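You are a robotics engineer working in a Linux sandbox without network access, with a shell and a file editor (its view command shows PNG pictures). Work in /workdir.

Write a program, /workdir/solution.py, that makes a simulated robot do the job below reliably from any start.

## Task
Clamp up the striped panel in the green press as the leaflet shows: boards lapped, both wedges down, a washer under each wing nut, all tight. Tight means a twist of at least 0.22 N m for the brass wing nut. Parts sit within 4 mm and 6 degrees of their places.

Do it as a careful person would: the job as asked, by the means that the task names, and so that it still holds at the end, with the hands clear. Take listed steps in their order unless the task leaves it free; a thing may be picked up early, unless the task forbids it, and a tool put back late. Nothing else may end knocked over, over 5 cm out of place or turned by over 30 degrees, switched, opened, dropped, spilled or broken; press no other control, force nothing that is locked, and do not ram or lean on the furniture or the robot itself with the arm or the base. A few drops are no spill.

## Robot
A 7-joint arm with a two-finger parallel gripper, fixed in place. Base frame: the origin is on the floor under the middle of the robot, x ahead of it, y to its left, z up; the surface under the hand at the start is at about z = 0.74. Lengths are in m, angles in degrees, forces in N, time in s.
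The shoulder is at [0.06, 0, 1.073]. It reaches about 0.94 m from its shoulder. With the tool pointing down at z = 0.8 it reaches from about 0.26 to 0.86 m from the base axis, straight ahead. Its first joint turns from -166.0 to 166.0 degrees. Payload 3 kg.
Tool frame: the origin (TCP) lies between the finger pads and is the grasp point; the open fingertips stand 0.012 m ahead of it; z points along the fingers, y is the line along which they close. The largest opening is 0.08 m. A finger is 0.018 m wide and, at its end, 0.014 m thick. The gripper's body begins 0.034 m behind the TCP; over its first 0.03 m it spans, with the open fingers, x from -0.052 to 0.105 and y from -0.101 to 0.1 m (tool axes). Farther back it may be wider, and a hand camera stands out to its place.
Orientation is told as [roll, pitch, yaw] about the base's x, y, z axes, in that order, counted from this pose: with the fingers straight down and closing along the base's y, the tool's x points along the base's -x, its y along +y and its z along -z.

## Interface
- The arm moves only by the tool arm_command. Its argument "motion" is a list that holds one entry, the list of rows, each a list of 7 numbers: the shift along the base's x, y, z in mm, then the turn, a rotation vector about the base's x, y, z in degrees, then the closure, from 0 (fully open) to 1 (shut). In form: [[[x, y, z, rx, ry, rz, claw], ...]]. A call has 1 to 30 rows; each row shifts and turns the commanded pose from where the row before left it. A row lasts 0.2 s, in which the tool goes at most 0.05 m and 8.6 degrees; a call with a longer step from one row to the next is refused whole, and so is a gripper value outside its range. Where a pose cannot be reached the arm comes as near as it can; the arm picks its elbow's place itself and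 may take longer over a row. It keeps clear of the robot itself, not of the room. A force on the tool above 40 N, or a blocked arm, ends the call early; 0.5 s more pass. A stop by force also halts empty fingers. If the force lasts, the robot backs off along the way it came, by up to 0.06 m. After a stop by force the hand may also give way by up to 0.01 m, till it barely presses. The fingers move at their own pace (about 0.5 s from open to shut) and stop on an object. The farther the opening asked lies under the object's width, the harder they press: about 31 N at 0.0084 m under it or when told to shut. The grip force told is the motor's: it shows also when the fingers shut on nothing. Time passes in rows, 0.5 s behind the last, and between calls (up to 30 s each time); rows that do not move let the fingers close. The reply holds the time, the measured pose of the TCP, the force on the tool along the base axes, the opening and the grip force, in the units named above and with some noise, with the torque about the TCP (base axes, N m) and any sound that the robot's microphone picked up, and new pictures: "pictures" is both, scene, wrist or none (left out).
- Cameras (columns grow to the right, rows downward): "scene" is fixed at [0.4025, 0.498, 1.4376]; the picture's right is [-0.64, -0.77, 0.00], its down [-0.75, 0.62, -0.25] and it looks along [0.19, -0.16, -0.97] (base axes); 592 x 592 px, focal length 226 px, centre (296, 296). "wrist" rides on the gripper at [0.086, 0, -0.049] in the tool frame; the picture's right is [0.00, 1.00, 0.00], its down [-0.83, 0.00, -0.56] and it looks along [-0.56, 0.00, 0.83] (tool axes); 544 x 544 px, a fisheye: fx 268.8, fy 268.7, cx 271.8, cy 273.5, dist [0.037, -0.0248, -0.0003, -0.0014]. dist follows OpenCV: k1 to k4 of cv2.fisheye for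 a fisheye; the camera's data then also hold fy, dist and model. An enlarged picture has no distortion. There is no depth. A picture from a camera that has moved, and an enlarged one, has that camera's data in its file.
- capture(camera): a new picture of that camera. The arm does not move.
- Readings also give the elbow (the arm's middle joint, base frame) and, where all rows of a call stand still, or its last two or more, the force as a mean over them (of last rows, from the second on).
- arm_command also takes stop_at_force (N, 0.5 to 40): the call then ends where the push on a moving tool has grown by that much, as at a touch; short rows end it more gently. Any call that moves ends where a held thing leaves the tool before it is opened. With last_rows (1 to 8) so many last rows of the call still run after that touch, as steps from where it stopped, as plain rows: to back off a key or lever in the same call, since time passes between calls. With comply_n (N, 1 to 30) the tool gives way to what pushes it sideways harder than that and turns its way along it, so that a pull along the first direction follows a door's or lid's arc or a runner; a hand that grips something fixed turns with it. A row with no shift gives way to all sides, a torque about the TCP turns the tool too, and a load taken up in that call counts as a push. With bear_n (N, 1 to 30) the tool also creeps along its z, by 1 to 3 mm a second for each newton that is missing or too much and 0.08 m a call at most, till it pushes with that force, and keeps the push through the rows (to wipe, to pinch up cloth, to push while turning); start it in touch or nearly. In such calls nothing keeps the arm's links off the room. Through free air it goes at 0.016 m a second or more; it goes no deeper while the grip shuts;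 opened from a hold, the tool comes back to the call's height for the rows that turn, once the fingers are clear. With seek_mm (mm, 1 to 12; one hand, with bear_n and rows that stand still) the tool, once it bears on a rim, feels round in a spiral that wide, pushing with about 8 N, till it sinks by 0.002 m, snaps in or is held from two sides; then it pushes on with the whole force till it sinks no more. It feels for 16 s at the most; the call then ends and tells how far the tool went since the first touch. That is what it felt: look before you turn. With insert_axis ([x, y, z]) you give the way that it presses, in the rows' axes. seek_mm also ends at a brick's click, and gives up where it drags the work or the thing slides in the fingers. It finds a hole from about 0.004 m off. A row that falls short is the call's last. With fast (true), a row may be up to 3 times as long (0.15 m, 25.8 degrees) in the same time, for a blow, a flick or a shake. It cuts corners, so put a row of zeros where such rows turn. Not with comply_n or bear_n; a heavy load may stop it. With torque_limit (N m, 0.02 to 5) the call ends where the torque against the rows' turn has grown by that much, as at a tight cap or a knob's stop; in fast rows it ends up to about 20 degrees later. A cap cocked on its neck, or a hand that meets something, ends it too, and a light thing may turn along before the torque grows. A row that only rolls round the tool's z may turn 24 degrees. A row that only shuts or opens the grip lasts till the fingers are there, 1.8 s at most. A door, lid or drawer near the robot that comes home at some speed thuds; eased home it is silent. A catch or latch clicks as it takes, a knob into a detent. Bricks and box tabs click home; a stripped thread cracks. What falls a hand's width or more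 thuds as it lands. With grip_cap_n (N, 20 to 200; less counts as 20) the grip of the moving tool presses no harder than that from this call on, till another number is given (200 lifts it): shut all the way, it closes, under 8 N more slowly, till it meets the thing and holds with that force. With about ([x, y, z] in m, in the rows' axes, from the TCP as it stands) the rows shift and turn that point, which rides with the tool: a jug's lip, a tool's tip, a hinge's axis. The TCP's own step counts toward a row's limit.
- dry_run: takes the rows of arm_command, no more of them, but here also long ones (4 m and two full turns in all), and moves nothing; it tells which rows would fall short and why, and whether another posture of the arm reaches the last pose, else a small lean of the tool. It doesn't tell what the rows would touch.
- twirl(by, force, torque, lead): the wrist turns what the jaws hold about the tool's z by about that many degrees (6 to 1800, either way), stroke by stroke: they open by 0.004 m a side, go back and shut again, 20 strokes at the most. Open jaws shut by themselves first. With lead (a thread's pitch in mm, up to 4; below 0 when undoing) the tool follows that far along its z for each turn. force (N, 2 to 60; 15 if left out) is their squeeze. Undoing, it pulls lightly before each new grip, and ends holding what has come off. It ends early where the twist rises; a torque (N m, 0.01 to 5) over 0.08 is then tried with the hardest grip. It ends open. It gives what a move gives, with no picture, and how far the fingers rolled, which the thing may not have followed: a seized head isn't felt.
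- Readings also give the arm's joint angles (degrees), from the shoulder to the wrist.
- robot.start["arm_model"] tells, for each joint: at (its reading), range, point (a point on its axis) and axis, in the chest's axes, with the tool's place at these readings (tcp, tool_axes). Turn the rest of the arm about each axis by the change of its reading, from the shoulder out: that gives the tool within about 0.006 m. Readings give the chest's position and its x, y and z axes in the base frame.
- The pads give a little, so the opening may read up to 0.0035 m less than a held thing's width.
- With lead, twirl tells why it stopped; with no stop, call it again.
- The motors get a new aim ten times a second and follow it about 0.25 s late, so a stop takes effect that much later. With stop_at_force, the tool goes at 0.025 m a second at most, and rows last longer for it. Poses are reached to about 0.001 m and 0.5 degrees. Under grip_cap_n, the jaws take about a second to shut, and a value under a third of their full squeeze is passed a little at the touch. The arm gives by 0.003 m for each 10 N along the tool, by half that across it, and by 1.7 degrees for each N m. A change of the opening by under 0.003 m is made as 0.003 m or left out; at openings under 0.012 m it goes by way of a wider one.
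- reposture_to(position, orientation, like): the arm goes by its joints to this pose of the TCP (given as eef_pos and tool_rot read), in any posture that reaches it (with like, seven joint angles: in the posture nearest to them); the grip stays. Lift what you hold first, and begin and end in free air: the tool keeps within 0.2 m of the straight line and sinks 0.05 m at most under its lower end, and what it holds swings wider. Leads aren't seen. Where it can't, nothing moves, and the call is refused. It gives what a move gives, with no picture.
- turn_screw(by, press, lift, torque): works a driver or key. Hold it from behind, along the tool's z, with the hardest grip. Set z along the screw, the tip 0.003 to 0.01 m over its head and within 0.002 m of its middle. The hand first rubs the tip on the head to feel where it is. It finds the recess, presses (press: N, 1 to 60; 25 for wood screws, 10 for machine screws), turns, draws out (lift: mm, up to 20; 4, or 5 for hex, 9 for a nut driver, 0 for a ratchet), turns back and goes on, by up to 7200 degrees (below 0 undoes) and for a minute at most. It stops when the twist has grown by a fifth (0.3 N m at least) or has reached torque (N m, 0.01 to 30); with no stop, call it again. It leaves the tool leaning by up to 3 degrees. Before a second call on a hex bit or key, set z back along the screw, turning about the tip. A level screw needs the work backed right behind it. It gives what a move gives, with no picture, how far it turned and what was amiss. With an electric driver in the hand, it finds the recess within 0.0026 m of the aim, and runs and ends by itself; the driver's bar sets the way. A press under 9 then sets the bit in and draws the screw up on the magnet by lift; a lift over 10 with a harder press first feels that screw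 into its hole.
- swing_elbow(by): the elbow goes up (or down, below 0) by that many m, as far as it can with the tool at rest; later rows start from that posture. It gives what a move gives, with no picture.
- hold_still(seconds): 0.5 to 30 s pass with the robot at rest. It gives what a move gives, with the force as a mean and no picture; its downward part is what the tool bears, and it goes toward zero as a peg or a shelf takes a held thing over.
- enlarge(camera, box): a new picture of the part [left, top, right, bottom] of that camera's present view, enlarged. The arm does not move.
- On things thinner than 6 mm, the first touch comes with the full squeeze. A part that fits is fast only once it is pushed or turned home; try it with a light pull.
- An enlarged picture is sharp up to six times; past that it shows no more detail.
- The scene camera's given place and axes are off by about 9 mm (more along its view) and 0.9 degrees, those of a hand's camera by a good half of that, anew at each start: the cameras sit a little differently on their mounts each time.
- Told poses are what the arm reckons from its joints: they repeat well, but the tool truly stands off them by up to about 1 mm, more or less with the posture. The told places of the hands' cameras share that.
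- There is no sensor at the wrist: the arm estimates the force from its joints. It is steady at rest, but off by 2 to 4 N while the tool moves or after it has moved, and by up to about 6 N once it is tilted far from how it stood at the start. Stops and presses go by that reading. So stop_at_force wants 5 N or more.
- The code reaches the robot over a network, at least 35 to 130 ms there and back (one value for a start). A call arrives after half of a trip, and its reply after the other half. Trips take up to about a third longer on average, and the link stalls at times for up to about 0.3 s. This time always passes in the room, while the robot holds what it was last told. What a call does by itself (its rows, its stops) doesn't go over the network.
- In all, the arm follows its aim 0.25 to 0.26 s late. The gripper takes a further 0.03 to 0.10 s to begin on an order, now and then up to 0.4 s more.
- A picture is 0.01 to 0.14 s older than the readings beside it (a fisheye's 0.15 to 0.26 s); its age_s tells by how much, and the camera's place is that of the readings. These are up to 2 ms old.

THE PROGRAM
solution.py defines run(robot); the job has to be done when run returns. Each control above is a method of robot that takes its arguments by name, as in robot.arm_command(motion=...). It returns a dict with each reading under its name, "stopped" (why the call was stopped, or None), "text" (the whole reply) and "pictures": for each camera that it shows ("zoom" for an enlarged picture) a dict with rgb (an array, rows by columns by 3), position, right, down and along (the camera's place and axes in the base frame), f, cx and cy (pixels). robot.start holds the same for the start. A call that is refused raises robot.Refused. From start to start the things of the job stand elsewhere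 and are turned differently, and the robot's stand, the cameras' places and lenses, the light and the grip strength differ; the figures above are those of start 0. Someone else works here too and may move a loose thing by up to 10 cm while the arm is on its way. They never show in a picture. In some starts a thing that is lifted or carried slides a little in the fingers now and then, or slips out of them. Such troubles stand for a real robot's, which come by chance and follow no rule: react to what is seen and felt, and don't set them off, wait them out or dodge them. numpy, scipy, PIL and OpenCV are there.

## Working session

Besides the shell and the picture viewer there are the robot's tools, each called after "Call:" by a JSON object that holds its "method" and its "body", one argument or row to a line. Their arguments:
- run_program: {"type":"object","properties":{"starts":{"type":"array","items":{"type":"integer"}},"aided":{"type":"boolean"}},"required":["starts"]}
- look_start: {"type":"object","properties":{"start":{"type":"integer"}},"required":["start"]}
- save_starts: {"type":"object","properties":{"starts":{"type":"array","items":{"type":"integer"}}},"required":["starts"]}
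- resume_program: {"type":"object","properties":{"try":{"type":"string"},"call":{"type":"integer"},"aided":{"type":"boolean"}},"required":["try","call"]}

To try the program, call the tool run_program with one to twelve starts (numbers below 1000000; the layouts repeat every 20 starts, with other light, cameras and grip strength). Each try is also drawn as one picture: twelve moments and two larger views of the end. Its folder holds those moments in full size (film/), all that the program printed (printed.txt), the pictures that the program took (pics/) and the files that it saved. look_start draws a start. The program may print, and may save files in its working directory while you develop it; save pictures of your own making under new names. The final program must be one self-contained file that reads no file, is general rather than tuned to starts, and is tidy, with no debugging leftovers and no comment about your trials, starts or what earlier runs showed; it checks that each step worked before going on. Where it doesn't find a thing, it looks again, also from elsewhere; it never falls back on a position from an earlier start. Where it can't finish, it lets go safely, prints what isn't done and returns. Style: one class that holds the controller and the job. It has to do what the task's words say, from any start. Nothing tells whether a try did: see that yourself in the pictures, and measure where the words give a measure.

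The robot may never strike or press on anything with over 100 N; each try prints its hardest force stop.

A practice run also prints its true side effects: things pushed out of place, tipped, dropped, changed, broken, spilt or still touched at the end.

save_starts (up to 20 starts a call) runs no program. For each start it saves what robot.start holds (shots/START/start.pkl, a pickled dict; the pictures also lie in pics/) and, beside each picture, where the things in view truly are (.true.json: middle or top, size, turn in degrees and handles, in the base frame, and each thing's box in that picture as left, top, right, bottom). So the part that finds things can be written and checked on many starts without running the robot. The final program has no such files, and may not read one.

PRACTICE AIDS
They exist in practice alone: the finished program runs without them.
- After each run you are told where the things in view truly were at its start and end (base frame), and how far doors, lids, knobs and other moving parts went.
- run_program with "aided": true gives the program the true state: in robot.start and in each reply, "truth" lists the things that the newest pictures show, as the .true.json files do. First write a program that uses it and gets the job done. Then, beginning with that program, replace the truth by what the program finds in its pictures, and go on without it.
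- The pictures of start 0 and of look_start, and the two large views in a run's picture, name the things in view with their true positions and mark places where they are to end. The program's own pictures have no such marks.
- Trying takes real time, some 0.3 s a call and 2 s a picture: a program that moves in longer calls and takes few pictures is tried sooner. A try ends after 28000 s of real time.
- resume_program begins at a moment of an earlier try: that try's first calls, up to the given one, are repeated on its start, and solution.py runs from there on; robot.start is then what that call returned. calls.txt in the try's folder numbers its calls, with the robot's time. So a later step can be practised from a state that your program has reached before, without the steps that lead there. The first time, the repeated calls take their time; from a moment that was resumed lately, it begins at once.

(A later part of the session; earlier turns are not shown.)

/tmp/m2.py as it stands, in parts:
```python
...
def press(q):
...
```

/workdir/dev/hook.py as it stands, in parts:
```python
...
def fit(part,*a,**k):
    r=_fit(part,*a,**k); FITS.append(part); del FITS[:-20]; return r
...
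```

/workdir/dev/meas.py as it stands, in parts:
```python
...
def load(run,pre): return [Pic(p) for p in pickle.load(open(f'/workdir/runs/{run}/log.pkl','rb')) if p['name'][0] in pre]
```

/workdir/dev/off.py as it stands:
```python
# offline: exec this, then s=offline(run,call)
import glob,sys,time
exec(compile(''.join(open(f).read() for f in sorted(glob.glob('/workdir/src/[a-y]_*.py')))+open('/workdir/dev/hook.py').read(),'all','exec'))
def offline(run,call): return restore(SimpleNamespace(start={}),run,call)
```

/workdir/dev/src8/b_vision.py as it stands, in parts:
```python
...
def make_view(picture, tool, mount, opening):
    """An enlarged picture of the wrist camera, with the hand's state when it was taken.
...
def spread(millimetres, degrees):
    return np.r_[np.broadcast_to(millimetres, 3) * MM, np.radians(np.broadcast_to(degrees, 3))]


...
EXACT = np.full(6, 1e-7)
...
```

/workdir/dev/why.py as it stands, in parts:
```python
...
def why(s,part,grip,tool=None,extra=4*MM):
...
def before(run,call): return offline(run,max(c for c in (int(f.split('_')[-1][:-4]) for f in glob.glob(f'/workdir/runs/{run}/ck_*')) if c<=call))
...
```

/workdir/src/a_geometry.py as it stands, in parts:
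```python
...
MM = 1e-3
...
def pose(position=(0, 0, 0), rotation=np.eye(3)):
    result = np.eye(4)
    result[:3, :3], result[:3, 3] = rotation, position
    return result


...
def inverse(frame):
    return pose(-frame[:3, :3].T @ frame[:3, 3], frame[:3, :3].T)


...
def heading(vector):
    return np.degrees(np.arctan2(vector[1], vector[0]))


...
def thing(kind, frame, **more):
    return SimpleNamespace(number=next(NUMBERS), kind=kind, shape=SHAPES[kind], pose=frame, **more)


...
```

```bash
cd /workdir && cat src/d_find.py
```

```text
# ---------------------------------------------------------------- finding things

def ground_grid(centre, half, step, height):
    ticks = np.arange(-half, half, step)
    xs, ys = np.meshgrid(ticks + centre[0], ticks + centre[1])
    return np.dstack([xs, ys, np.full_like(xs, height)])


def log_colours(rgb):
    return np.log(cv2.GaussianBlur(rgb.astype(np.float32), (0, 0), 1) + 6)


def is_green(colours):
    red, green, blue = np.moveaxis(colours, -1, 0)
    return (green - 0.7 * red - 0.3 * blue > 0.075) & (green > blue + 0.1) & (green > red - 0.05)


def green_base(pictures, centre, half):
    """The rough pose of the press's green base, its y pointing away from the robot, or None."""
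    step, best, least = 4 * MM, None, 0.08
    grid = ground_grid(centre, half, step, BENCH_Z + 20 * MM)
    for picture in pictures:
        where = picture_pixels(picture, apply(inverse(camera_pose(picture)), grid))
        mask = is_green(log_colours(sample(picture["rgb"], where, 0))).astype(np.uint8)
        mask = cv2.morphologyEx(mask, cv2.MORPH_CLOSE, np.ones((7, 7), np.uint8))
        for outline in cv2.findContours(mask, cv2.RETR_EXTERNAL, cv2.CHAIN_APPROX_NONE)[0]:
            middle, sides, angle = cv2.minAreaRect(outline)
            misfit = np.abs(np.sort(sides) * step - (0.19, 0.31)).sum()
            if misfit < least:
                place = grid[0, 0] + np.r_[middle, 0] * step
                across = heading(place) + wrapped(angle + 90 * (sides[0] > sides[1]) - heading(place), 180)
                best, least = pose(place, turn(UP, across - 90)), misfit
    return best


def press_in(view, rough):
    guesses = [thing("press", rough @ pose(rotation=turn(UP, angle))) for angle in (-2, 0, 2)]
    press = search(guesses, [view], lattice((27, 27, 24), 3), 3, others=())[0]
    fit(press, [view], reach=6, doubt=spread(8, (1, 1, 2)))
    return press


def best_supported(parts):
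    return max(parts, key=lambda part: part.support)


def calibrate(rough, views, mount):
    """The press and the camera's mount that fit views of the press and the fingers."""
    press = best_supported(press_in(view, rough @ pose(rotation=spin))
                           for view, spin in product(views[:2], spins(UP, (0, 180))))
    seen = [press_in(view, press.pose) for view in views]
    pairs = [(view.tool, inverse(view.camera) @ one.pose) for view, one in zip(views, seen)
             if one.support > 0.8 * press.support]

    def misfit(steps):
        corners = press.shape.corners[0]
        target = apply(nudged(press.pose, steps[:6]), corners)
        gaps = [apply(tool @ nudged(mount, steps[6:]) @ relative, corners) - target
                for tool, relative in pairs]
        return np.r_[np.ravel(gaps), 0.2 * steps[6:9]] / MM

    steps = least_squares(misfit, np.zeros(12), x_scale=MM, loss="soft_l1").x
    press.pose, mount = nudged(press.pose, steps[:6]), nudged(mount, steps[6:])
    for reach, with_fingers in ((3, False), (3.5, True)):
        for view in views:
            view.camera = view.tool @ mount
        mount = nudged(mount, fit(press, views, reach=reach, doubt=spread(5, 1),
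                                  mount_doubt=spread(5, 0.7), with_fingers=with_fingers))
    return press, mount


def mark_foreground(view, material, centre, known):
    """Marks what stands out from the grey bench as this material, save the hand and known parts."""
    colours = log_colours(view.rgb)
    covered = silhouette(view, hand_parts(view.tool, view.opening) + known)
    view.clear = 1 - cv2.dilate(covered, np.ones((5, 5), np.uint8)).astype(np.float32)
    span = min(0.17, np.linalg.norm(view.camera[:3, 3] - centre) * len(covered) / view.f / 2)
    where = project(view, ground_grid(centre, span, span / 40, BENCH_Z))
    bench = np.exp(sample(colours, where)[sample(view.clear * ~is_green(colours), where, 0) > 0.99])
    if len(bench) < 100:
        bench = np.full((1, 3), 130.0)
    tint = bench[:, 0] - bench[:, 2]
    bench = bench[tint <= np.percentile(tint, 45)]
    view.light = colours.mean(2)
    view.tint = colours - np.median(np.log(bench), axis=0).astype(np.float32)
    red, green, blue = np.moveaxis(view.tint, -1, 0)
    bright = np.clip((np.exp(view.light) - np.percentile(bench.mean(1), 85) - 15) / 35, 0, 1)
    warm = np.clip((red - blue - 0.1) / 0.2, 0, 1)
    yellow = np.clip((green - blue - 1.2 * np.abs(red - green) - 0.04) / 0.2, 0, 1)
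    strength = {"wood": warm + bright, "steel": bright - warm - yellow, "brass": yellow + 0.7 * (warm + bright)}
    view.foreground = (np.clip(strength[material], 0, 1) * view.clear).astype(np.float32)
    view.foreground[is_green(colours) & (red < green - 0.08)] = 0


def foreground_map(views, grid):
    """The foreground that the views agree on, at the height of a grid."""
    layers = []
    for view in views:
        where = project(view, grid)
        filled = cv2.morphologyEx(sample(view.foreground, where), cv2.MORPH_CLOSE,
                                  cv2.getStructuringElement(cv2.MORPH_ELLIPSE, (5, 5)))
        layers.append(np.where(sample(view.clear, where, 0) > 0.99, filled, 2))
    least = np.min(layers, axis=0)
    return np.where(least < 2, least, 0).astype(np.float32)


def patches(views, centre, half, height, sizes):
    """Places and headings of foreground patches of about these sizes (mm), the clearest first."""
    step = 2.0
    grid = ground_grid(centre, half, step * MM, height)
    image = foreground_map(views, grid)
    pivot = ((len(image) - 1) / 2,) * 2
    best, headings = np.zeros_like(image), np.zeros_like(image)
    for length, width in sizes:
        cells = int(length / step), int(width / step)
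        for angle in np.arange(0, 180, min(30, 450 / length)):
            matrix = cv2.getRotationMatrix2D(pivot, angle, 1)
            level = cv2.warpAffine(image, matrix, image.shape)
            inside = cv2.blur(level, (cells[0] - 1 | 1, cells[1] - 1 | 1))
            strips = cv2.blur(level, (3, cells[1] | 1)), cv2.blur(level, (cells[0] | 1, 3))
            round_about = [np.roll(strip, side * (count // 2 + 3), axis)
                           for strip, count, axis in zip(strips, cells, (1, 0)) for side in (1, -1)]
            contrast = inside - 0.5 * np.mean(round_about, axis=0) - 0.3 * np.max(round_about, axis=0)
            contrast = cv2.warpAffine(contrast, matrix, image.shape, flags=cv2.WARP_INVERSE_MAP | 1)
            headings[contrast > best] = angle
            best = np.maximum(best, contrast)
    found = []
    while best.max() > 0.25 and len(found) < 12:
        row, column = np.unravel_index(best.argmax(), best.shape)
        frame = pose(grid[row, column], turn(UP, headings[row, column]))
        found.append(SimpleNamespace(pose=frame, score=best[row, column]))
        local = np.abs(apply(inverse(frame), grid)) / MM
        best[(local[..., 0] < 0.6 * length + 8) & (local[..., 1] < 0.6 * width + 8)] = 0
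    return found


def find_mat(views, near):
    """The mat near a pose: it is a little lighter than the bench. Wood must be marked in the views."""
    step, best, mat = 2 * MM, 0.0, None
    flat = ground_grid((0, 0), 0.26, step, 0)
    size = np.ptp(SHAPES["mat"].points, axis=0)
    bare = [np.where(cv2.erode(view.clear * (view.foreground < 0.2), np.ones((5, 5))), view.light, np.nan)
            for view in views]
    for angle in np.arange(-30, 30.1, 0.75):
        frame = near @ pose(rotation=turn(UP, angle))
        lights = np.array([sample(light, project(view, apply(frame, flat)), np.nan)
                           for view, light in zip(views, bare)])
        score, shift = 0.0, np.zeros(3)
        for axis, rows in enumerate((lights, lights.transpose(0, 2, 1))):
            slopes = np.ma.masked_invalid(rows[:, 70:-70:2, 2:] - rows[:, 70:-70:2, :-2])
            rises = np.ma.median(slopes, axis=(0, 1)).filled(0) * np.minimum(slopes.count((0, 1)) / 40, 1)
            rises += 5 * np.clip(slopes.filled(0), -0.15, 0.15).mean((0, 1))
            span = round(size[axis] / step)
            pairs = rises[:-span] - rises[span:]
            score, shift[axis] = score + pairs.max(), flat[0, pairs.argmax() + 1, 0] + size[axis] / 2
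        if score > best:
            best, mat = score, thing("mat", frame @ pose(shift), support=score)
    return mat


def find_leaflet(view, near):
    """The leaflet that stands about at a pose, leaning toward its x, or None."""
    mark_foreground(view, "wood", near[:3, 3], [])
    guesses = [thing("leaflet", near @ pose(rotation=turn(UP, angle))) for angle in range(-21, 22, 3)]
    leaflet = search(guesses, [view], lattice((150, 150, 0), 7.5), 7.5)[0]
    fit(leaflet, [view], reach=12, doubt=spread((10, 10, 2), (1, 1, 3)))
    return leaflet if leaflet.support > 0.3 else None


def spins(axis, angles):
    return [turn(axis, angle) for angle in angles]


def all_attitudes(step, period):
    """Rotations about step degrees apart, for a shape that repeats after period degrees round its z."""
    attitudes = []
    for tilt in np.arange(0, 181, step):
        count = max(1, round(360 * np.sin(np.radians(tilt)) / step))
        attitudes += [turn(UP, way) @ turn((1, 0, 0), tilt) @ turn(UP, roll)
                      for way in np.arange(count) * 360 / count for roll in np.arange(0, period, step)]
    return attitudes


def bar_attitudes(rolls, pitches, yaws=(0,)):
    """Attitudes of a bar that lies about along x."""
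    return list(Rotation.from_euler("xyz", list(product(rolls, pitches, yaws)), degrees=True).as_matrix())


def family(kinds, count, least_support, material, sizes, height, attitudes, look_alikes=(np.eye(3),)):
    return SimpleNamespace(**locals())


# Sizes are those of a part's patch from above, at its height over the bench (mm). Attitudes are
# tried in sets, the likeliest first. Look-alikes are turns after which a part looks much the same.
FAMILIES = {
    "caul": family(["caul"], 4, 0.42, "wood", [(290, 22)], 18,
                   [bar_attitudes([0], [0], np.arange(-4, 4.1, 0.5)),
                    bar_attitudes(range(-75, 91, 15), range(-4, 5, 2), range(-2, 3))]),
    "board": family(["lapped board", "first board", "last board"], 6, 0.36, "wood", [(160, 34)], 18,
                    [[attitude @ spin for attitude in bar_attitudes(*ranges) for spin in spins(UP, (90, -90))]
                     for ranges in (([0], [0], range(-6, 7)), (range(-40, 41, 10), (-4, 0, 4), (-2, 0, 2)))],
                    spins(UP, (0, 180))),
    "washer": family(["washer"], 4, 0.5, "steel", [(22, 22)], 19,
                     [[np.eye(3)], [attitude for attitude in all_attitudes(15, 1) if attitude[2, 2] > 0.4]]),
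    "nut": family(["nut"], 4, 0.42, "brass", [(34, 14), (20, 20)], 15,
                  [spins(UP, range(0, 180, 10))
                   + [spin @ turn((1, 0, 0), 120) for spin in spins(UP, range(0, 360, 10))],
                   all_attitudes(20, 180)]),
    "wedge": family(["wedge"], 2, 0.62, "wood", [(48, 22), (22, 22)], 23,
                    [spins(UP, range(0, 90, 10))
                     + [spin @ turn((0, 1, 0), 90) for spin in spins(UP, range(0, 180, 10))],
                     [attitude for attitude in all_attitudes(15, 90) if attitude[2, 2] > -0.1]],
                    [spin @ end for spin in spins(UP, (0, 90)) for end in spins((1, 0, 0), (0, 180))]),
}


def resting(kind, position, attitude, level):
    """A part over a position, its lowest point on a level."""
    depth = (SHAPES[kind].points @ attitude[2]).min()
    return thing(kind, pose((*position[:2], level - depth), attitude))


def identify(group, rough, levels, views, others):
    """The part of a family that close views show near a rough pose, resting on one of the levels."""
    step, fitted = 3, []
    shifts = np.vstack([lattice((12, 12, 0), step) + UP * (level - levels[0]) for level in levels])
    for attitudes, doubt in zip(group.attitudes, (spread((10, 10, 0.3), (0.1, 0.1, 20)), spread(10, 20))):
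        guesses = [resting(kind, rough[:3, 3], rough[:3, :3] @ attitude, levels[0])
                   for kind in group.kinds for attitude in attitudes]
        leaders = []
        for guess in search(guesses, views, shifts, step):
            if len(leaders) < 3 and all(np.trace(guess.pose[:3, :3].T @ other.pose[:3, :3]) < 2.98
                                        for other in leaders):
                leaders.append(guess)
        for guess in leaders:
            fit(guess, views, others, reach=4, doubt=doubt)
        lead = best_supported(leaders)
        variants = [thing(kind, lead.pose @ pose(rotation=twist))
                    for kind in group.kinds for twist in group.look_alikes]
        for variant in variants:
            fit(variant, views, others, reach=3)
        fitted += variants
        if best_supported(fitted).support > 0.7:
            break
    part = best_supported(fitted)
    if part.kind in ("caul", "washer") and part.pose[2, 2] < 0:
        part.pose = part.pose @ pose(rotation=turn((1, 0, 0), 180))
    return part


def relocate(part, view, others, pivot, twists, reaches, doubts):
    """Finds a part near its known pose in one view. The farther off a pose is, the better it must fit.

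    It is sought turned by the twists and shifted within the reaches (mm), in the axes of the pivot.
    The two doubts are those of a part that has stayed and of one that has not. Tells whether it stayed.
    """
    axes, expected = pivot[:3, :3], inverse(pivot) @ part.pose
    guesses = [thing(part.kind, pivot @ pose(rotation=twist) @ expected) for twist in twists]
    guesses = [thing(part.kind, part.pose), thing(part.kind, part.pose),
               *search(guesses, [view], lattice(reaches, 1.5) @ axes.T, 1.5, others)[:4]]
    for index, guess in enumerate(guesses):
        fit(guess, [view], others, reach=2.5, doubt=doubts[index > 0], play=EXACT, axes=axes)
        change = inverse(pivot) @ guess.pose @ inverse(expected)
        off = np.linalg.norm(change[:3, 3]) / MM + np.degrees(Rotation.from_matrix(change[:3, :3]).magnitude())
        guess.merit = guess.support - (index > 0) * min(0.02 + 0.005 * off, 0.12)
    best = max(guesses, key=lambda guess: guess.merit)
    part.pose, part.support = best.pose, best.support
    return best is guesses[0]


def nut_over_washer(nut, level, view):
    """A nut near its known pose and the washer on a level under it, as one view shows them.

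    The nut alone gives a line of sight; the washer tells where on that line it is.
    """
    def nut_near(position, reaches, doubt):
        guesses = [thing("nut", pose(position, spin)) for spin in spins(UP, range(0, 180, 4))]
        guesses = search(guesses, [view], lattice(reaches, 1), 1, others=())[:3]
        for guess in guesses:
            fit(guess, [view], reach=2, doubt=spread(doubt, (0.1, 0.1, 5)), play=EXACT)
        return best_supported(guesses)

    rough, washers = nut_near(nut.pose[:3, 3], (10, 10, 0), 3).pose, []
    sight = rough[:3, 3] - view.camera[:3, 3]
    for height in level + NUT_OVER_WASHER + np.arange(-1, 9, 0.7) * MM:
        above = thing("nut", shifted(rough, sight / sight[2] * (height - rough[2, 3])))
        washers.append(thing("washer", pose((*above.pose[:2, 3], level))))
        fit(washers[-1], [view], [above], reach=1.5, doubt=spread((1, 1, 0.1), 0.1), play=EXACT)
    washer = best_supported(washers)
    return nut_near(washer.pose[:3, 3] + UP * (NUT_OVER_WASHER + 4 * MM), (0, 0, 5), (0.3, 0.3, 1)), washer


def is_walnut(board, views):
    """Walnut is redder for its brightness than pale wood."""
    face = apply(board.pose, lattice((8, 60, 0), 4) + (-3 * MM, 0, 7 * MM))
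    tints = np.vstack([sample(view.tint, project(view, face)[None])[0] for view in views])
    red, green, _ = np.median(tints, axis=0)
    return red - green > 0.06 + 0.2 * max(green, 0)


def has_plain_top(board, views, others):
    """Whether a board's top runs out to its +x side, where the others have their tongue."""
    rims = [thing(kind, board.pose) for kind in ("last board", "lapped board")]
    for rim in rims:
        rim.shape = copy(rim.shape)
        rim.shape.edges = rim.shape.edges[(rim.shape.edges[:, :3:2] > (10 * MM, 5 * MM)).all(1)]
        fit(rim, views, others, reach=1, doubt=spread(0.3, 0.1))
    return rims[0].support > rims[1].support + 0.35


def overhang_evidence(board, view, side=-1):
    """Above 0 if a view shows a notch under this side of the board's near end, below 0 if solid wood.

    The notch's place is compared with the wood beside and over it; where those two differ, the end is hidden.
    """
    behind = apply(inverse(board.pose), view.camera[:3, 3])[1]
    middles = [(side * x, np.copysign(79.5, behind), z) for x, z in ((14.7, -3.3), (8.5, -3.3), (14, 3))]
    spots = project(view, apply(board.pose, np.array(middles)[:, None] * MM + lattice((1.3, 0, 1.3), 0.4)))
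    notch, beside, over = sample(view.layers[0], spots).mean(1)
    if abs(behind) < 0.13 or sample(view.clear, spots, 0).min() < 0.99 or np.linalg.norm(beside - over) > 2:
        return 0.0
    return min(np.linalg.norm(notch - beside) - 1, 1.0)


def family_of(kind):
    return next(name for name, group in FAMILIES.items() if kind in group.kinds)
```

```bash
cd /workdir && cat src/e_arm.py; cat dev/hook.py | sed -n 1,200p | grep -n -A14 "def see_placed\|def look\b\|def look(" | head -70
```

```text
# ---------------------------------------------------------------- the controller and the job

class PanelClamper:
    def __init__(self, robot):
        self.robot = robot
        self.reading = robot.start
        self.claw = 0.0
        self.arm = {key: np.array(value, float) for key, value in robot.start["arm_model"].items()}
        self.arm["axis"] = unit(self.arm["axis"])
        self.arm["tool"] = pose(self.arm["tcp"],
                                Rotation.from_matrix(self.arm["tool_axes"].T).as_matrix())
        self.chest = pose(robot.start["chest position"], np.array(robot.start["chest axes"]).T)
        self.lens = robot.start["pictures"]["wrist"]
        self.told_mount = inverse(self.tool) @ camera_pose(self.lens)
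        self.mount = self.told_mount
        self.press = None
        self.bench = None
        self.furniture = []
        self.placed = []
        self.loose = []
        self.wanted = None
        self.held = None
        self.failed_picks = []
        self.false_patches = []

    # ------------------------------------------------------------ moving

    @property
    def tool(self):
        tilt = Rotation.from_euler("xyz", self.reading["tool_rot"], degrees=True).as_matrix()
        return pose(self.reading["eef_pos"], tilt @ FINGERS_DOWN)

    @property
    def opening(self):
        return self.reading["gripper_width"]

    def joints_for(self, target):
        return solve_joints(self.arm, inverse(self.chest) @ target)

    def command(self, rows, **options):
        """Runs rows of shifts (mm) and turns (degrees); tells whether all of them ran."""
        rows = [[*map(float, row), self.claw] for row in rows]
        for first in range(0, len(rows), 30):
            self.reading = self.robot.arm_command(motion=[rows[first:first + 30]], **options)
            if self.reading["stopped"] or "out of reach" in self.reading["text"]:
                return False
        return True

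    def move(self, *targets, stride=40, rest=0, **options):
        """Goes straight from pose to pose, by stride mm a row, and rests for some rows."""
        rows, start = [], self.tool
        for target in targets:
            rows += rows_between(start, target, stride)
            start = target
        return self.command(rows + [STILL] * rest, **options)

    def settle(self, target, tolerance):
        """Comes to a pose finely. The arm ignores steps under 1 mm, so it goes by way of a lift."""
        for _ in range(3):
            if np.linalg.norm(self.tool[:3, 3] - target[:3, 3]) < tolerance:
                return
            self.move(shifted(target, 3 * MM * UP))
            self.move(target, rest=1)

    def set_opening(self, opening):
        self.claw = float(np.clip(1 - opening / FULL_OPENING, 0, 1))
        self.command([STILL] * 2)

    def carried(self, tool):
        """The hand and what it holds, were the tool at this pose."""
        load = [thing(self.held.kind, tool @ self.held.in_hand)] if self.held else []
        return hand_parts(tool, self.opening, "body") + load

    def leeway(self, tool):
        """How far the wrist, the hand and its load are from tall things."""
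        tall = [part for part in self.furniture if part.kind in ("wall", "wall lamp", "leaflet")]
        moving = [thing("wrist", along_tool(tool, -0.21)), *self.carried(tool)]
        return min((gap_between(*pair, 0.03) for pair in product(moving, tall)), default=0.03)

    def in_reach(self, tool):
        """A pose in the air, moved as far away from the robot as the arm needs."""
        outward = 0.01 * unit(tool[:3, 3] * (1, 1, 0))
        return next((shifted(tool, outward * step) for step in range(20)
                     if self.joints_for(shifted(tool, outward * (step - 1))) is not None), tool)

    def route(self, target, short_cut):
        """Stops up in the air on the way to a pose; by the middle of the bench where a straight way is not clear."""
        ends = [self.in_reach(shifted(end, UP * max(0.0, CRUISE_Z - min(map(lowest, self.carried(end))))))
                for end in (self.tool, target)]
        way, needed = poses_between(*ends, 40), 0.8 * min(map(self.leeway, ends))
        if short_cut and all(self.leeway(step) >= needed and self.joints_for(step) is not None for step in way):
            return ends
        lane = [way[0], way[len(way) // 2], way[-1]]
        if self.bench is not None:
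            lane = [pose(apply(self.bench, np.clip(apply(inverse(self.bench), stop[:3, 3]), *LANE)), stop[:3, :3])
                    for stop in lane]
        return [ends[0], *map(self.in_reach, lane), ends[1]]

    def travel(self, target, rest=0):
        """Goes up, over everything on the bench, and down to a pose."""
        for short_cut in (True, False):
            if self.move(*self.route(target, short_cut), target, rest=rest):
                return
            if self.reading["stopped"]:
                raise Mishap(f"the arm was stopped on its way: {self.reading['stopped']}")
            self.lift_elbow(tolerance=0)
        raise OutOfReach("the arm did not reach its goal")

    def lift_elbow(self, tolerance=12):
        """The elbow wanders sideways over long moves; this brings it back over the arm."""
        joints = self.joints_for(self.tool)
        if joints is not None and abs(joints[4] - self.reading["joint angles"][4]) < tolerance:
            return
        place = self.tool[:2, 3] * np.clip(1, *np.array([0.4, 0.62]) / np.linalg.norm(self.tool[:2, 3]))
        high = pose((*place, max(self.tool[2, 3], CRUISE_Z + 0.06)), tool_axes(lean_and_yaw(self.tool)[1]))
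        joints = self.joints_for(high)
        if not self.move(*self.route(high, short_cut=True), high) and not self.reading["stopped"]:
            self.move(high, stride=15)
        if joints is not None and self.tool[2, 3] > CRUISE_Z:
            with suppress(self.robot.Refused):
                self.reading = self.robot.reposture_to(
                    position=high[:3, 3].tolist(), orientation=[0, 0, heading(-high[:3, 0])], like=joints.tolist())

    # ------------------------------------------------------------ looking

    def look(self, points):
        """An enlarged picture of the wrist camera that spans these points."""
        where = picture_pixels(self.lens, apply(inverse(self.tool @ self.mount), points))
        middle = np.clip((where.min(0) + where.max(0)) / 2, 90, 454)
        half = np.clip((where.max(0) - where.min(0)) / 2, 45, None)
        box = np.clip([*(middle - half), *(middle + half)], 40, 504).astype(int).tolist()
        picture = self.robot.enlarge(camera="wrist", box=box)["pictures"]["zoom"]
        tool = camera_pose(picture) @ inverse(self.told_mount)
        return make_view(picture, tool, self.mount, self.opening)

    def bring_camera(self, eye, yaw, pitches=(0, -10, -20)):
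        """Brings the camera to a place, or as near to it as the arm reaches."""
        for shift in sorted(lattice((240, 240, 0), 20), key=np.linalg.norm):
            for pitch in pitches:
                axes = tool_axes(yaw, pitch)
                target = pose(eye + shift - axes @ self.mount[:3, 3], axes)
                if (0.33 < np.linalg.norm(target[:2, 3]) < 0.9 and self.leeway(target) > 0.025
                        and self.joints_for(target) is not None):
                    self.travel(target, rest=2)
                    return
        raise OutOfReach("a viewpoint is out of reach")

    def look_round(self, centre, points, yaw, offsets, pitches=(0, -10, -20)):
        """Pictures of points from several places, given as offsets (ahead, left, up) from a centre."""
        views = []
        for offset in offsets:
            self.bring_camera(centre + turn(UP, yaw) @ offset, yaw, pitches)
            views.append(self.look(points))
        return views

    def spot_press(self):
        """The rough pose of the press, from the first pictures or from a look round."""
        rough = green_base(self.robot.start["pictures"].values(), (0, 0), 0.9)
        for azimuth in (0, 45, -45, 90, -90):
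            if rough is None:
                self.bring_camera(turn(UP, azimuth) @ (0.35, 0, 0) + (BENCH_Z + 0.38) * UP, azimuth, (20, 0))
                rough = green_base(self.robot.capture(camera="wrist")["pictures"].values(), (0, 0), 0.9)
        if rough is None:
            raise Mishap("the green press was not found")
        return rough

    def find_press(self):
        """Finds the press, and from it and the fingers how the camera truly sits on the hand."""
        rough = self.spot_press()
        for height in (0.28, 0.32, 0.25):
            centre, yaw = rough[:3, 3], heading(rough[:3, 1])
            frame = apply(rough, block((-185, 185), (-125, 125), (0, 60)) * MM)
            views = self.look_round(centre, frame, yaw, [(-0.06, 0, height + 0.06)], (20, 10, 0))
            self.lift_elbow()
            closer = green_base(self.robot.capture(camera="wrist")["pictures"].values(), centre[:2], 0.3)
            rough = rough if closer is None else closer
            views += self.look_round(centre, frame, yaw, [(-0.15, 0.12, height), (-0.15, -0.12, height)])
            views += self.look_round(centre, frame, yaw + 90, [(-0.19, 0, height - 0.02)])
            self.travel(pose(apply(rough, (0, -0.04, 0.055)), tool_axes(yaw)), rest=2)
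            views.append(self.look(apply(self.tool, block((0, 9), (-65, 65), (0, 60)) * MM)))
            press, mount = calibrate(rough, views, self.mount)
            if press.support > 0.55:
                break
        else:
            raise Mishap("the press does not look as it should")
        self.press, self.mount = press, mount
        self.bench = pose((*press.pose[:2, 3], BENCH_Z), turn(UP, self.facing - 90))
        self.furniture = [thing("wall", self.bench @ pose(rotation=spin) @ pose((BENCH_HALF_LENGTH, 0, 0)))
                          for spin in spins(UP, (0, 180))] + [thing("wall lamp", self.bench)]

    @property
    def facing(self):
        """The heading across the press, away from the robot."""
        away = heading(self.press.pose[:3, 3])
        return away + wrapped(heading(self.press.pose[:3, 1]) - away, 180)

    def shift_press(self, seen):
        """Moves the press, and what is in it, along the bench to where it was seen."""
        change = inverse(self.press.pose) @ seen.pose
        self.press.pose = self.press.pose @ pose(change[:3, 3] * (1, 1, 0), turn(UP, heading(change[:3, 0])))
        for part in self.placed:
            part.pose = self.press.pose @ part.seat

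    def follow_press(self, view, others=(), reach=2.5, doubt=spread((1, 1, 0.25), (0.02, 0.02, 0.15))):
        """Corrects the press's place by a view, which also makes up for the arm's error in this posture."""
        others, seen = [*self.placed, *others], thing("press", self.press.pose)
        fit(seen, [view], others, reach=reach, doubt=doubt, play=EXACT)
        if seen.support < 0.5:
            moved, = search([thing("press", self.press.pose)], [view], lattice((9, 9, 0), 1), 1, others)
            fit(moved, [view], others, reach=reach, doubt=doubt, play=EXACT)
            seen = moved if moved.support > seen.support + 0.15 else seen
        if seen.support > 0.3:
            self.shift_press(seen)
        return seen.support > 0.3

    def find_press_again(self):
        centre = self.press.pose[:3, 3]
        frame = apply(self.press.pose, block((-230, 230), (-170, 170), (0, 60)) * MM)
        view, = self.look_round(centre, frame, self.facing, [(-0.12, 0, 0.32)])
        wide = dict(reach=6, doubt=spread((8, 8, 0.25), (0.02, 0.02, 2)))
        if not self.follow_press(view, **wide):
            guesses = [thing("press", self.press.pose @ pose(rotation=spin))
                       for spin in spins(UP, range(-30, 31, 2))]
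            self.shift_press(search(guesses, [view], lattice((110, 110, 0), 5), 5, others=())[0])
            self.follow_press(view, **wide)
```

```bash
cd /workdir && cat dev/hook.py | cut -c1-260
```

```text
import pickle as _pk, time as _tm, os as _os, traceback as _tb
cv2.setNumThreads(1); import warnings; warnings.filterwarnings('ignore','Gimbal')
np.set_printoptions(precision=2,suppress=True,linewidth=170)
LIMIT=[8000]; LOG=[]; NOTES=[]; CALLS=[0]; KEYS={'stopped','text','time_s','eef_pos','tool_rot','force','ft_torque','gripper_width','gripper_force','joint angles','elbow','chest position','chest axes','pictures'}
def desc(T): return f"{T[:3,3]*1e3} {Rotation.from_matrix(T[:3,:3]).as_euler('xyz',degrees=True).round(1)}"
class Counting:
    def __init__(s,r): s._r=r
    def __getattr__(s,n):
        a=getattr(s._r,n)
        if n in('start','Refused'): return a
        def f(**k):
            if _tm.time()-T0>LIMIT[0]: raise RuntimeError('watchdog')
            CALLS[0]+=1; r=a(**k)
            if r.get('stopped'): print('   [%d] %s stopped: %s'%(CALLS[0],n,r['stopped'][:70]),r.get('eef_pos'),r.get('force'),r.get('ft_torque'),r.get('gripper_width'))
            X={k:r[k] for k in set(r)-KEYS if not any(w in k for w in('mean force','stops so far','joints allow','times; it has','taken','stopped in row'))}
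            if X: print('   [%d] extra:'%CALLS[0],str(X)[:230])
            return r
        return f
def _wrap(name,after=None,before=None):
    old=getattr(PanelClamper,name)
    def f(self,*a,**k):
        t=_tm.process_time(); b=before(self,*a,**k) if before else None
        r=old(self,*a,**k)
        try: after and after(self,r,b,_tm.process_time()-t,*a,**k)
        except Exception as e: print('hook',name,repr(e))
        return r
    setattr(PanelClamper,name,f)
def _lk(self,v,b,t,*a,**k):
    LOG.append(SimpleNamespace(**{k:x for k,x in vars(v).items() if k in('f','centre','tool','camera','opening')},jpg=cv2.imencode('.jpg',v.rgb[...,::-1],[1,94])[1],tag=getattr(self,'tag',''),call=CALLS[0],parts=[]))
_wrap('look',_lk)
def _mark(*parts): LOG[-1].parts+=[(p.kind,p.pose.copy()) for p in parts]
def _tag(t):
    def f(self,*a,**k): self.tag=t if isinstance(t,str) else t(self,*a,**k)
    return f
def P(self,T): return desc(inverse(self.press.pose)@T)
_N={}
_identify=identify
def identify(group,rough,levels,views,others):
    p=_identify(group,rough,levels,views,others); _N.clear(); _N.update(rough=rough,levels=levels,others=[(o.kind,o.pose) for o in others],part=p); return p
_fit=fit; FITS=[]
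def fit(part,*a,**k):
    r=_fit(part,*a,**k); FITS.append(part); del FITS[:-20]; return r
def _ex(self,r,b,t,name,rough):
    n=dict(_N); p=n.pop('part'); p=r or p; p.walnut=getattr(p,'walnut',False); NOTES.append(dict(n,name=name,tag=self.tag,kind=p.kind,pose=p.pose,support=p.support,walnut=p.walnut))
    print(f'[{CALLS[0]}]',self.tag,p.kind,'W' if p.walnut else '',P(self,p.pose),'sup %.2f'%p.support,np.array([x.merit for x in FITS[-8::2]]) if hasattr(p,'merit') else '','cpu %.1f'%t,'' if r else 'REJECTED')
_wrap('examine',_ex,_tag(lambda s,name,rough:f'{name}{len(NOTES)}'))
_wrap('survey',None,_tag(lambda s,*a:f'survey{CALLS[0]}'))
_wrap('find_press',lambda s,*a:print('press',desc(s.press.pose),'%.2f'%s.press.support),_tag('press'))
_wrap('find_press_again',None,_tag('press2'))
_wrap('locate_leaflet',lambda s,*a:print('leaflet',[(P(s,f.pose),round(f.support,2)) for f in s.furniture[3:]]),_tag('leaflet'))
def _sa(self,r,b,t,part): _mark(part); print(f'  [{CALLS[0]}] again',(part.pose-b)[:3,3]*1e3,'rot %.1f'%np.degrees(Rotation.from_matrix(part.pose[:3,:3]@b[:3,:3].T).magnitude()),'sup %.2f'%part.support)
def _sab(self,part): self.tag='again'; return part.pose.copy()
_wrap('see_again',_sa,_sab)
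def _ih(self,r,b,t):
    p=self.held; _mark(p); LOG[-1].expected=b; self.tag='hover'; d=p.in_hand@p.grip.pose; print(f'  [{CALLS[0]}] in hand',d[:3,3]*1e3,Rotation.from_matrix(d[:3,:3]).as_rotvec(degrees=True),'sup',np.array([x.support for x in FITS[-6:]]),'open %.1f'%(self.openin
def _ihb(s): s.tag='hand'; return s.held.taken_as
_wrap('hover',None,_tag('hover'))
_wrap('see_in_hand',_ih,_ihb)
def _dr(self,r,b,t,view,*a,**k):
    q=view.tool[:3,3]; LOG[-1].parts.append(('press',self.press.pose)); print('     press moved',(apply(inverse(b),q)-apply(inverse(self.press.pose),q))[:2]*1e3,'sup %.2f'%FITS[-1].support)
_wrap('follow_press',_dr,lambda s,*a,**k:s.press.pose.copy())
def _sp(self,r,b,t,part,goal,*a,**k): _mark(part); print(f'  [{CALLS[0]}] placed',part.kind,P(self,part.pose),'sup %.2f'%part.support,'' if r else 'NOT OK')
_wrap('see_placed',_sp,_tag('placed'))
def _pl(self,r,b,t,part,*a,**k): print('  plan',part.kind,P(self,part.pose),'none' if r is None else f'grip {desc(r.grip.pose)} slack {r.slack*1e3:.1f} drop {r.drop*1e3:.1f} risk {r.risk:.1f} cost {r.cost:.1f} to {P(self,r.goal)}','cpu %.1f'%t)
_wrap('plan',_pl)
_wrap('plan_push',lambda s,r,b,t,p: print('  push',p.kind,P(s,p.pose),'none' if r is None else f'to {P(s,r.goal)} from {P(s,r.start)}','cpu %.1f'%t))
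_now=nut_over_washer
def nut_over_washer(nut,level,view):
    a,w=_now(nut,level,view)
    if LOG: _mark(a,w); print(f'    [{CALLS[0]}] nut gap %.2f'%(((a.pose-w.pose)[2,3]-NUT_OVER_WASHER)*1e3),'yaw off %.0f'%wrapped(heading(a.pose[:3,0])-heading(nut.pose[:3,0]),180),'sup %.2f %.2f'%(a.support,w.support),'off',view.tool[:2,:2].T@(a.pose-nut.pos
    return a,w
_wrap('see_nut',None,_tag('nut'))
def _st(t): return lambda s,r,*a,**k: print(f'    [{CALLS[0]}] {t}',r if isinstance(r,(bool,np.bool_)) else '',P(s,s.tool),np.array(s.reading['force']),'Tz %.2f'%s.reading['ft_torque'][2],'open %.1f'%(s.opening*1e3))
for _n in('insert','close_panel'): _wrap(_n,_st(_n))
_wrap('stroke',lambda s,r,b,t,nut,deg,tq,**k: (k or r[1]) and print(f'    [{CALLS[0]}] stroke {r[0]:.0f} {r[1]} limit {tq} Tz open',s.reading['ft_torque'][2]))
_wrap('press_wedge',lambda s,r,b,t,w: print('  wedge',r,desc(w.seat)))
_wrap('persist',lambda s,r,b,t,what,*a,**k: checkpoint(s,what))
_wrap('get_ready',lambda s,r,*a,**k: checkpoint(s,'stock '+str({n:s.missing(n) for n in FAMILIES if s.missing(n)})))
def _slim(x):
    if isinstance(x,list): return [_slim(y) for y in x]
    if isinstance(x,SimpleNamespace) and hasattr(x,'kind'): return SimpleNamespace(**{k:v for k,v in vars(x).items() if k not in('shape','rivals')})
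    return x
def _fat(x):
    if isinstance(x,list): return [_fat(y) for y in x]
    if isinstance(x,SimpleNamespace) and hasattr(x,'kind'): x.shape=SHAPES[x.kind]; x.number=next(NUMBERS)
    return x
T0=_tm.time()
def checkpoint(s,name=''):
    d={k:_slim(v) for k,v in vars(s).items() if k not in('robot','reading')}; d['lens']={k:v for k,v in s.lens.items() if k!='rgb'}
    d['reading']={k:v for k,v in s.reading.items() if k!='pictures'}
    _pk.dump(d,open(f'ck_{CALLS[0]}.pkl','wb')); print(f'== call {CALLS[0]} t={s.reading["time_s"]:.0f} cpu={_tm.process_time():.0f} real={_tm.time()-T0:.0f}',name)
def restore(robot,run,call,at=None):
    s=PanelClamper.__new__(PanelClamper)
    for k,v in _pk.load(open(f'/workdir/runs/{run}/ck_{call}.pkl','rb')).items(): setattr(s,k,_fat(v))
    s.robot=Counting(robot); CALLS[0]=at or call
    if 'eef_pos' in robot.start: s.reading=robot.start
    return s
def save(s=None,**more):
    if s is not None and s.press: more.update(press=s.press.pose,mount=s.mount,furniture=[(f.kind,f.pose) for f in s.furniture])
    _pk.dump(dict(views=LOG,notes=NOTES,**more),open('log.pkl','wb'))
def quietly(s,job):
    import contextlib
    with open('out.txt','w',buffering=1) as out, contextlib.redirect_stdout(out):
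        try: job()
        except Exception: print(_tb.format_exc().strip())
        finally: checkpoint(s,'end'); save(s)
    L=open('out.txt').read().splitlines(); print('failed tries',sum(l.startswith('A try') for l in L),'|',L[-2][:150],'|',L[-1])
```

```bash
cd /workdir && cat dev/why.py | cut -c1-220 | head -40; cat > dev/placed.py <<'EOF'
import sys; runs=sys.argv[1:]; sys.argv=sys.argv[:1]
exec(open('/workdir/dev/why.py').read())
for run in runs:
    D=pickle.load(open(f'/workdir/runs/{run}/log.pkl','rb'))
    print(run)
    for v in D['views']:
        if v.tag=='placed' and 'board' in v.parts[-1][0]:
            s=before(run,v.call-1)
            w=make_view(dict(rgb=cv2.imdecode(v.jpg,1)[...,::-1].copy(),f=v.f,cx=v.centre[0]+.5,cy=v.centre[1]+.5),v.tool,inverse(v.tool)@v.camera,v.opening)
            s.press.pose=v.parts[0][1]
            for p in s.placed: p.pose=s.press.pose@p.seat
            k,T=v.parts[-1]; x0=(inverse(s.press.pose)@T)[0,3]
            others=[p for p in s.fixed if p.kind in('press','caul') or p.seat[0,3]<x0-.02]
            out=[]
            for dx in (-4,-2,0,2,4,6):
                p=thing(k,s.press.pose@pose((x0+dx*MM,0,.0233)))
                fit(p,[w],others,reach=2,doubt=spread((2,2,.7),1),play=EXACT)
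                r=inverse(s.press.pose)@p.pose
                out.append('%.1f/%.1f/%.1f %.2f'%((r[0,3]-x0)*1e3,r[2,3]*1e3,heading(r[:3,0]),p.support))
            print('  ',v.call,'%6.1f'%(x0*1e3),' | '.join(out))
EOF
python3 dev/placed.py 037_start101 037_start103 037_start117 037_start119
```

```text
exec(open('/workdir/dev/off.py').read())
import collections
def why(s,part,grip,tool=None,extra=4*MM):
    tool=part.pose@grip.pose if tool is None else tool
    lean=angle_between(tool[:3,2],-UP)
    if lean>60: return 'lean'
    for h in hand_parts(tool,grip.width+extra,'body'):
        if lowest(h)<BENCH_Z+.0005: return h.kind+'/bench'
        for o in s.obstacles(without=part):
            if gap_between(h,o,.006)<.0005: return h.kind+'/'+o.kind
    if not s.reaches(tool): return 'reach' if s.joints_for(tool) is None else 'reach2'
    return 'ok'
def near(s,kind,x,y):
    L=s.loose+([s.wanted] if s.wanted else [])
    return min((p for p in L if kind in p.kind),key=lambda p:np.linalg.norm(apply(inverse(s.press.pose),p.pose[:3,3])[:2]*1e3-(x,y)))
def tally(s,p):
    print(p.kind,P(s,p.pose),'r %.3f'%np.linalg.norm(p.pose[:2,3]-(.06,0)))
    for ex in (1,0): print('  exact' if ex else '  other',dict(collections.Counter(why(s,p,g) for g in GRIPS[p.kind] if g.exact==ex)))
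def last(run): return max(int(f.split('_')[-1][:-4]) for f in glob.glob(f'/workdir/runs/{run}/ck_*'))
def before(run,call): return offline(run,max(c for c in (int(f.split('_')[-1][:-4]) for f in glob.glob(f'/workdir/runs/{run}/ck_*')) if c<=call))
def loadviews(run,want):
    D=_pk.load(open(f'/workdir/runs/{run}/log.pkl','rb')); V=[]
    for v in filter(want,D['views']):
        w=make_view(dict(rgb=cv2.imdecode(v.jpg,1)[...,::-1].copy(),f=v.f,cx=v.centre[0]+.5,cy=v.centre[1]+.5),v.tool,inverse(v.tool)@v.camera,v.opening); w.tag=v.tag; w.parts=[thing(*p) for p in v.parts]; w.call=v.call;
    return VTraceback (most recent call last):
  File "/workdir/dev/placed.py", line 4, in <module>
    D=pickle.load(open(f'/workdir/runs/{run}/log.pkl','rb'))
      ^^^^^^
NameError: name 'pickle' is not defined. Did you forget to import 'pickle'?
```

```bash
cd /workdir && sed -i 's/D=pickle/D=_pk/' dev/placed.py && python3 dev/placed.py 037_start101 037_start103 037_start117 037_start119
```

```text
037_start101
   248  -82.7 -1.9/23.2/-0.7 0.29 | -1.2/23.4/-0.3 0.44 | -0.1/23.1/0.7 0.55 | 0.0/22.7/1.0 0.56 | 4.6/23.5/0.3 0.28 | 4.9/23.5/0.7 0.30
   273  -51.9 -5.1/23.1/0.9 0.41 | -2.0/23.1/-0.8 0.35 | -0.0/23.4/0.8 0.67 | 0.0/23.4/0.8 0.67 | 5.2/23.4/0.9 0.39 | 5.2/23.3/1.0 0.40
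   298  -21.5 -4.7/23.3/0.6 0.33 | -1.9/23.3/0.0 0.36 | -0.4/23.3/0.5 0.50 | 0.1/23.3/1.0 0.51 | 5.3/23.5/1.0 0.32 | 5.3/23.5/0.9 0.33
   323    9.2 -4.4/23.3/0.0 0.27 | -1.4/23.2/-0.7 0.33 | -0.3/23.1/-0.2 0.36 | 0.9/23.6/1.5 0.65 | 3.0/23.1/-0.7 0.29 | 6.2/23.4/1.6 0.37
   348   39.3 -4.8/23.1/0.1 0.27 | -1.5/23.2/-0.1 0.34 | -0.3/23.2/0.9 0.33 | 1.2/23.2/1.4 0.48 | 2.4/23.3/1.5 0.41 | 4.8/23.2/0.7 0.28
037_start103
   244  -80.9 -3.1/23.3/-0.2 0.26 | -0.9/23.3/-0.7 0.35 | 0.1/23.4/0.1 0.54 | 0.1/23.1/0.2 0.54 | 4.9/23.6/0.3 0.27 | 5.0/23.5/0.3 0.26
   271  -50.4 -5.0/23.2/-0.0 0.40 | -0.4/23.1/-0.3 0.57 | -0.0/23.2/0.1 0.67 | 0.0/23.2/0.1 0.68 | 4.9/23.4/0.3 0.36 | 5.0/23.4/0.2 0.36
   298  -20.1 -4.2/23.3/0.1 0.21 | -1.0/23.5/-0.7 0.26 | 0.1/23.4/0.1 0.54 | 0.5/23.4/0.6 0.50 | 5.1/23.4/0.6 0.32 | 5.2/23.4/0.6 0.33
   325   11.8 -5.0/23.2/0.3 0.32 | -1.1/23.0/-0.5 0.36 | -0.0/23.5/0.9 0.54 | 0.0/23.6/0.9 0.54 | 5.0/23.7/0.7 0.33 | 5.1/23.7/0.7 0.32
   350   42.1 -4.5/23.1/-0.1 0.25 | -1.8/23.3/-0.5 0.29 | -0.0/23.3/1.1 0.49 | 0.8/23.4/1.3 0.47 | 3.7/23.2/-0.4 0.21 | 5.4/23.2/1.2 0.26
   356   36.0 -4.2/23.3/0.5 0.14 | -1.1/23.3/-0.0 0.36 | -0.0/23.2/-0.1 0.35 | 0.2/23.2/0.2 0.38 | 4.9/23.3/0.5 0.26 | 4.9/23.3/0.4 0.26
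   381   67.0 -3.4/23.1/-0.2 0.35 | -1.0/23.2/-1.0 0.46 | 0.1/23.8/-0.1 0.71 | 0.1/23.8/-0.1 0.71 | 3.2/23.3/0.2 0.28 | 5.6/23.7/0.3 0.28
037_start117
   232  -83.2 -2.9/23.5/-0.3 0.18 | -0.2/23.6/0.2 0.45 | 0.0/23.4/-0.0 0.47 | 0.3/23.5/-0.0 0.48 | 5.1/23.4/0.3 0.30 | 5.5/23.4/0.2 0.30
   255  -52.8 -3.8/23.4/0.1 0.25 | -0.6/23.4/-0.6 0.45 | -0.0/23.5/-0.1 0.59 | 0.0/23.6/-0.1 0.60 | 5.3/23.4/0.3 0.33 | 5.4/23.3/0.2 0.34
   280  -22.7 -3.1/23.2/-0.0 0.23 | -1.1/23.2/-0.5 0.33 | -0.1/23.2/0.2 0.49 | 2.4/23.1/1.5 0.24 | 5.0/23.1/0.9 0.24 | 5.3/23.0/0.5 0.23
   325    9.1 -5.8/23.2/0.5 0.32 | -0.4/22.9/0.1 0.50 | 0.0/23.4/-0.2 0.50 | 0.9/23.2/-0.8 0.35 | 5.3/23.0/0.1 0.40 | 5.3/23.0/0.2 0.40
   379   39.5 -4.1/23.1/-0.1 0.27 | -1.0/23.2/0.0 0.33 | -0.1/23.1/0.2 0.52 | 0.1/23.2/0.6 0.47 | 4.1/23.4/-0.2 0.24 | 5.7/23.3/0.4 0.34
   385   35.7 -3.0/23.3/-0.0 0.19 | -0.5/23.3/0.4 0.37 | -0.0/23.3/0.2 0.38 | 0.2/23.3/-0.0 0.37 | 4.2/23.3/0.2 0.17 | 5.6/23.2/-0.3 0.26
   410   66.4 -4.2/23.2/-0.1 0.36 | -2.3/23.1/-1.2 0.37 | 0.0/23.4/0.0 0.67 | 0.1/23.4/0.0 0.67 | 4.6/23.2/1.3 0.23 | 7.8/23.4/0.2 0.26
037_start119
   218  -82.6 -1.6/23.0/-0.6 0.20 | -0.2/22.9/-0.3 0.42 | -0.0/23.2/-0.1 0.48 | -0.0/23.3/-0.1 0.48 | 5.0/23.2/-0.2 0.25 | 5.8/23.1/0.2 0.16
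   243  -51.4 -3.9/23.1/0.4 0.22 | -0.0/23.6/-0.3 0.65 | -0.0/23.6/-0.3 0.65 | 0.6/23.5/0.6 0.32 | 5.2/23.5/-0.0 0.33 | 5.3/23.4/-0.1 0.33
   268  -21.2 -4.5/23.1/-0.0 0.21 | -0.2/23.1/-0.1 0.41 | 0.0/23.2/-0.2 0.48 | 0.7/23.3/0.3 0.47 | 5.7/23.2/0.0 0.26 | 5.8/23.2/-0.0 0.26
   293   10.1 -5.3/23.4/0.5 0.32 | -0.4/23.3/-0.0 0.46 | -0.1/23.1/0.4 0.59 | 0.0/23.6/0.5 0.69 | 5.1/23.7/0.5 0.37 | 5.1/23.7/0.5 0.38
   318   40.3 -5.3/23.2/-0.2 0.26 | -1.4/23.2/-0.0 0.24 | -0.3/23.3/0.9 0.37 | 0.2/23.3/1.0 0.42 | 5.3/23.2/0.9 0.25 | 5.5/23.1/1.0 0.24
   324   35.9 -3.5/23.3/0.2 0.11 | -0.6/23.3/-0.2 0.25 | -0.1/23.3/0.3 0.35 | 2.3/23.3/0.3 0.14 | 5.2/23.3/0.4 0.23 | 5.3/23.3/0.4 0.22
   349   66.6 -2.6/23.2/-0.4 0.34 | -0.8/23.1/-0.7 0.49 | -0.0/23.4/-0.1 0.74 | 0.0/23.4/-0.1 0.74 | 4.9/23.3/0.0 0.26 | 5.3/23.3/-0.2 0.25
```

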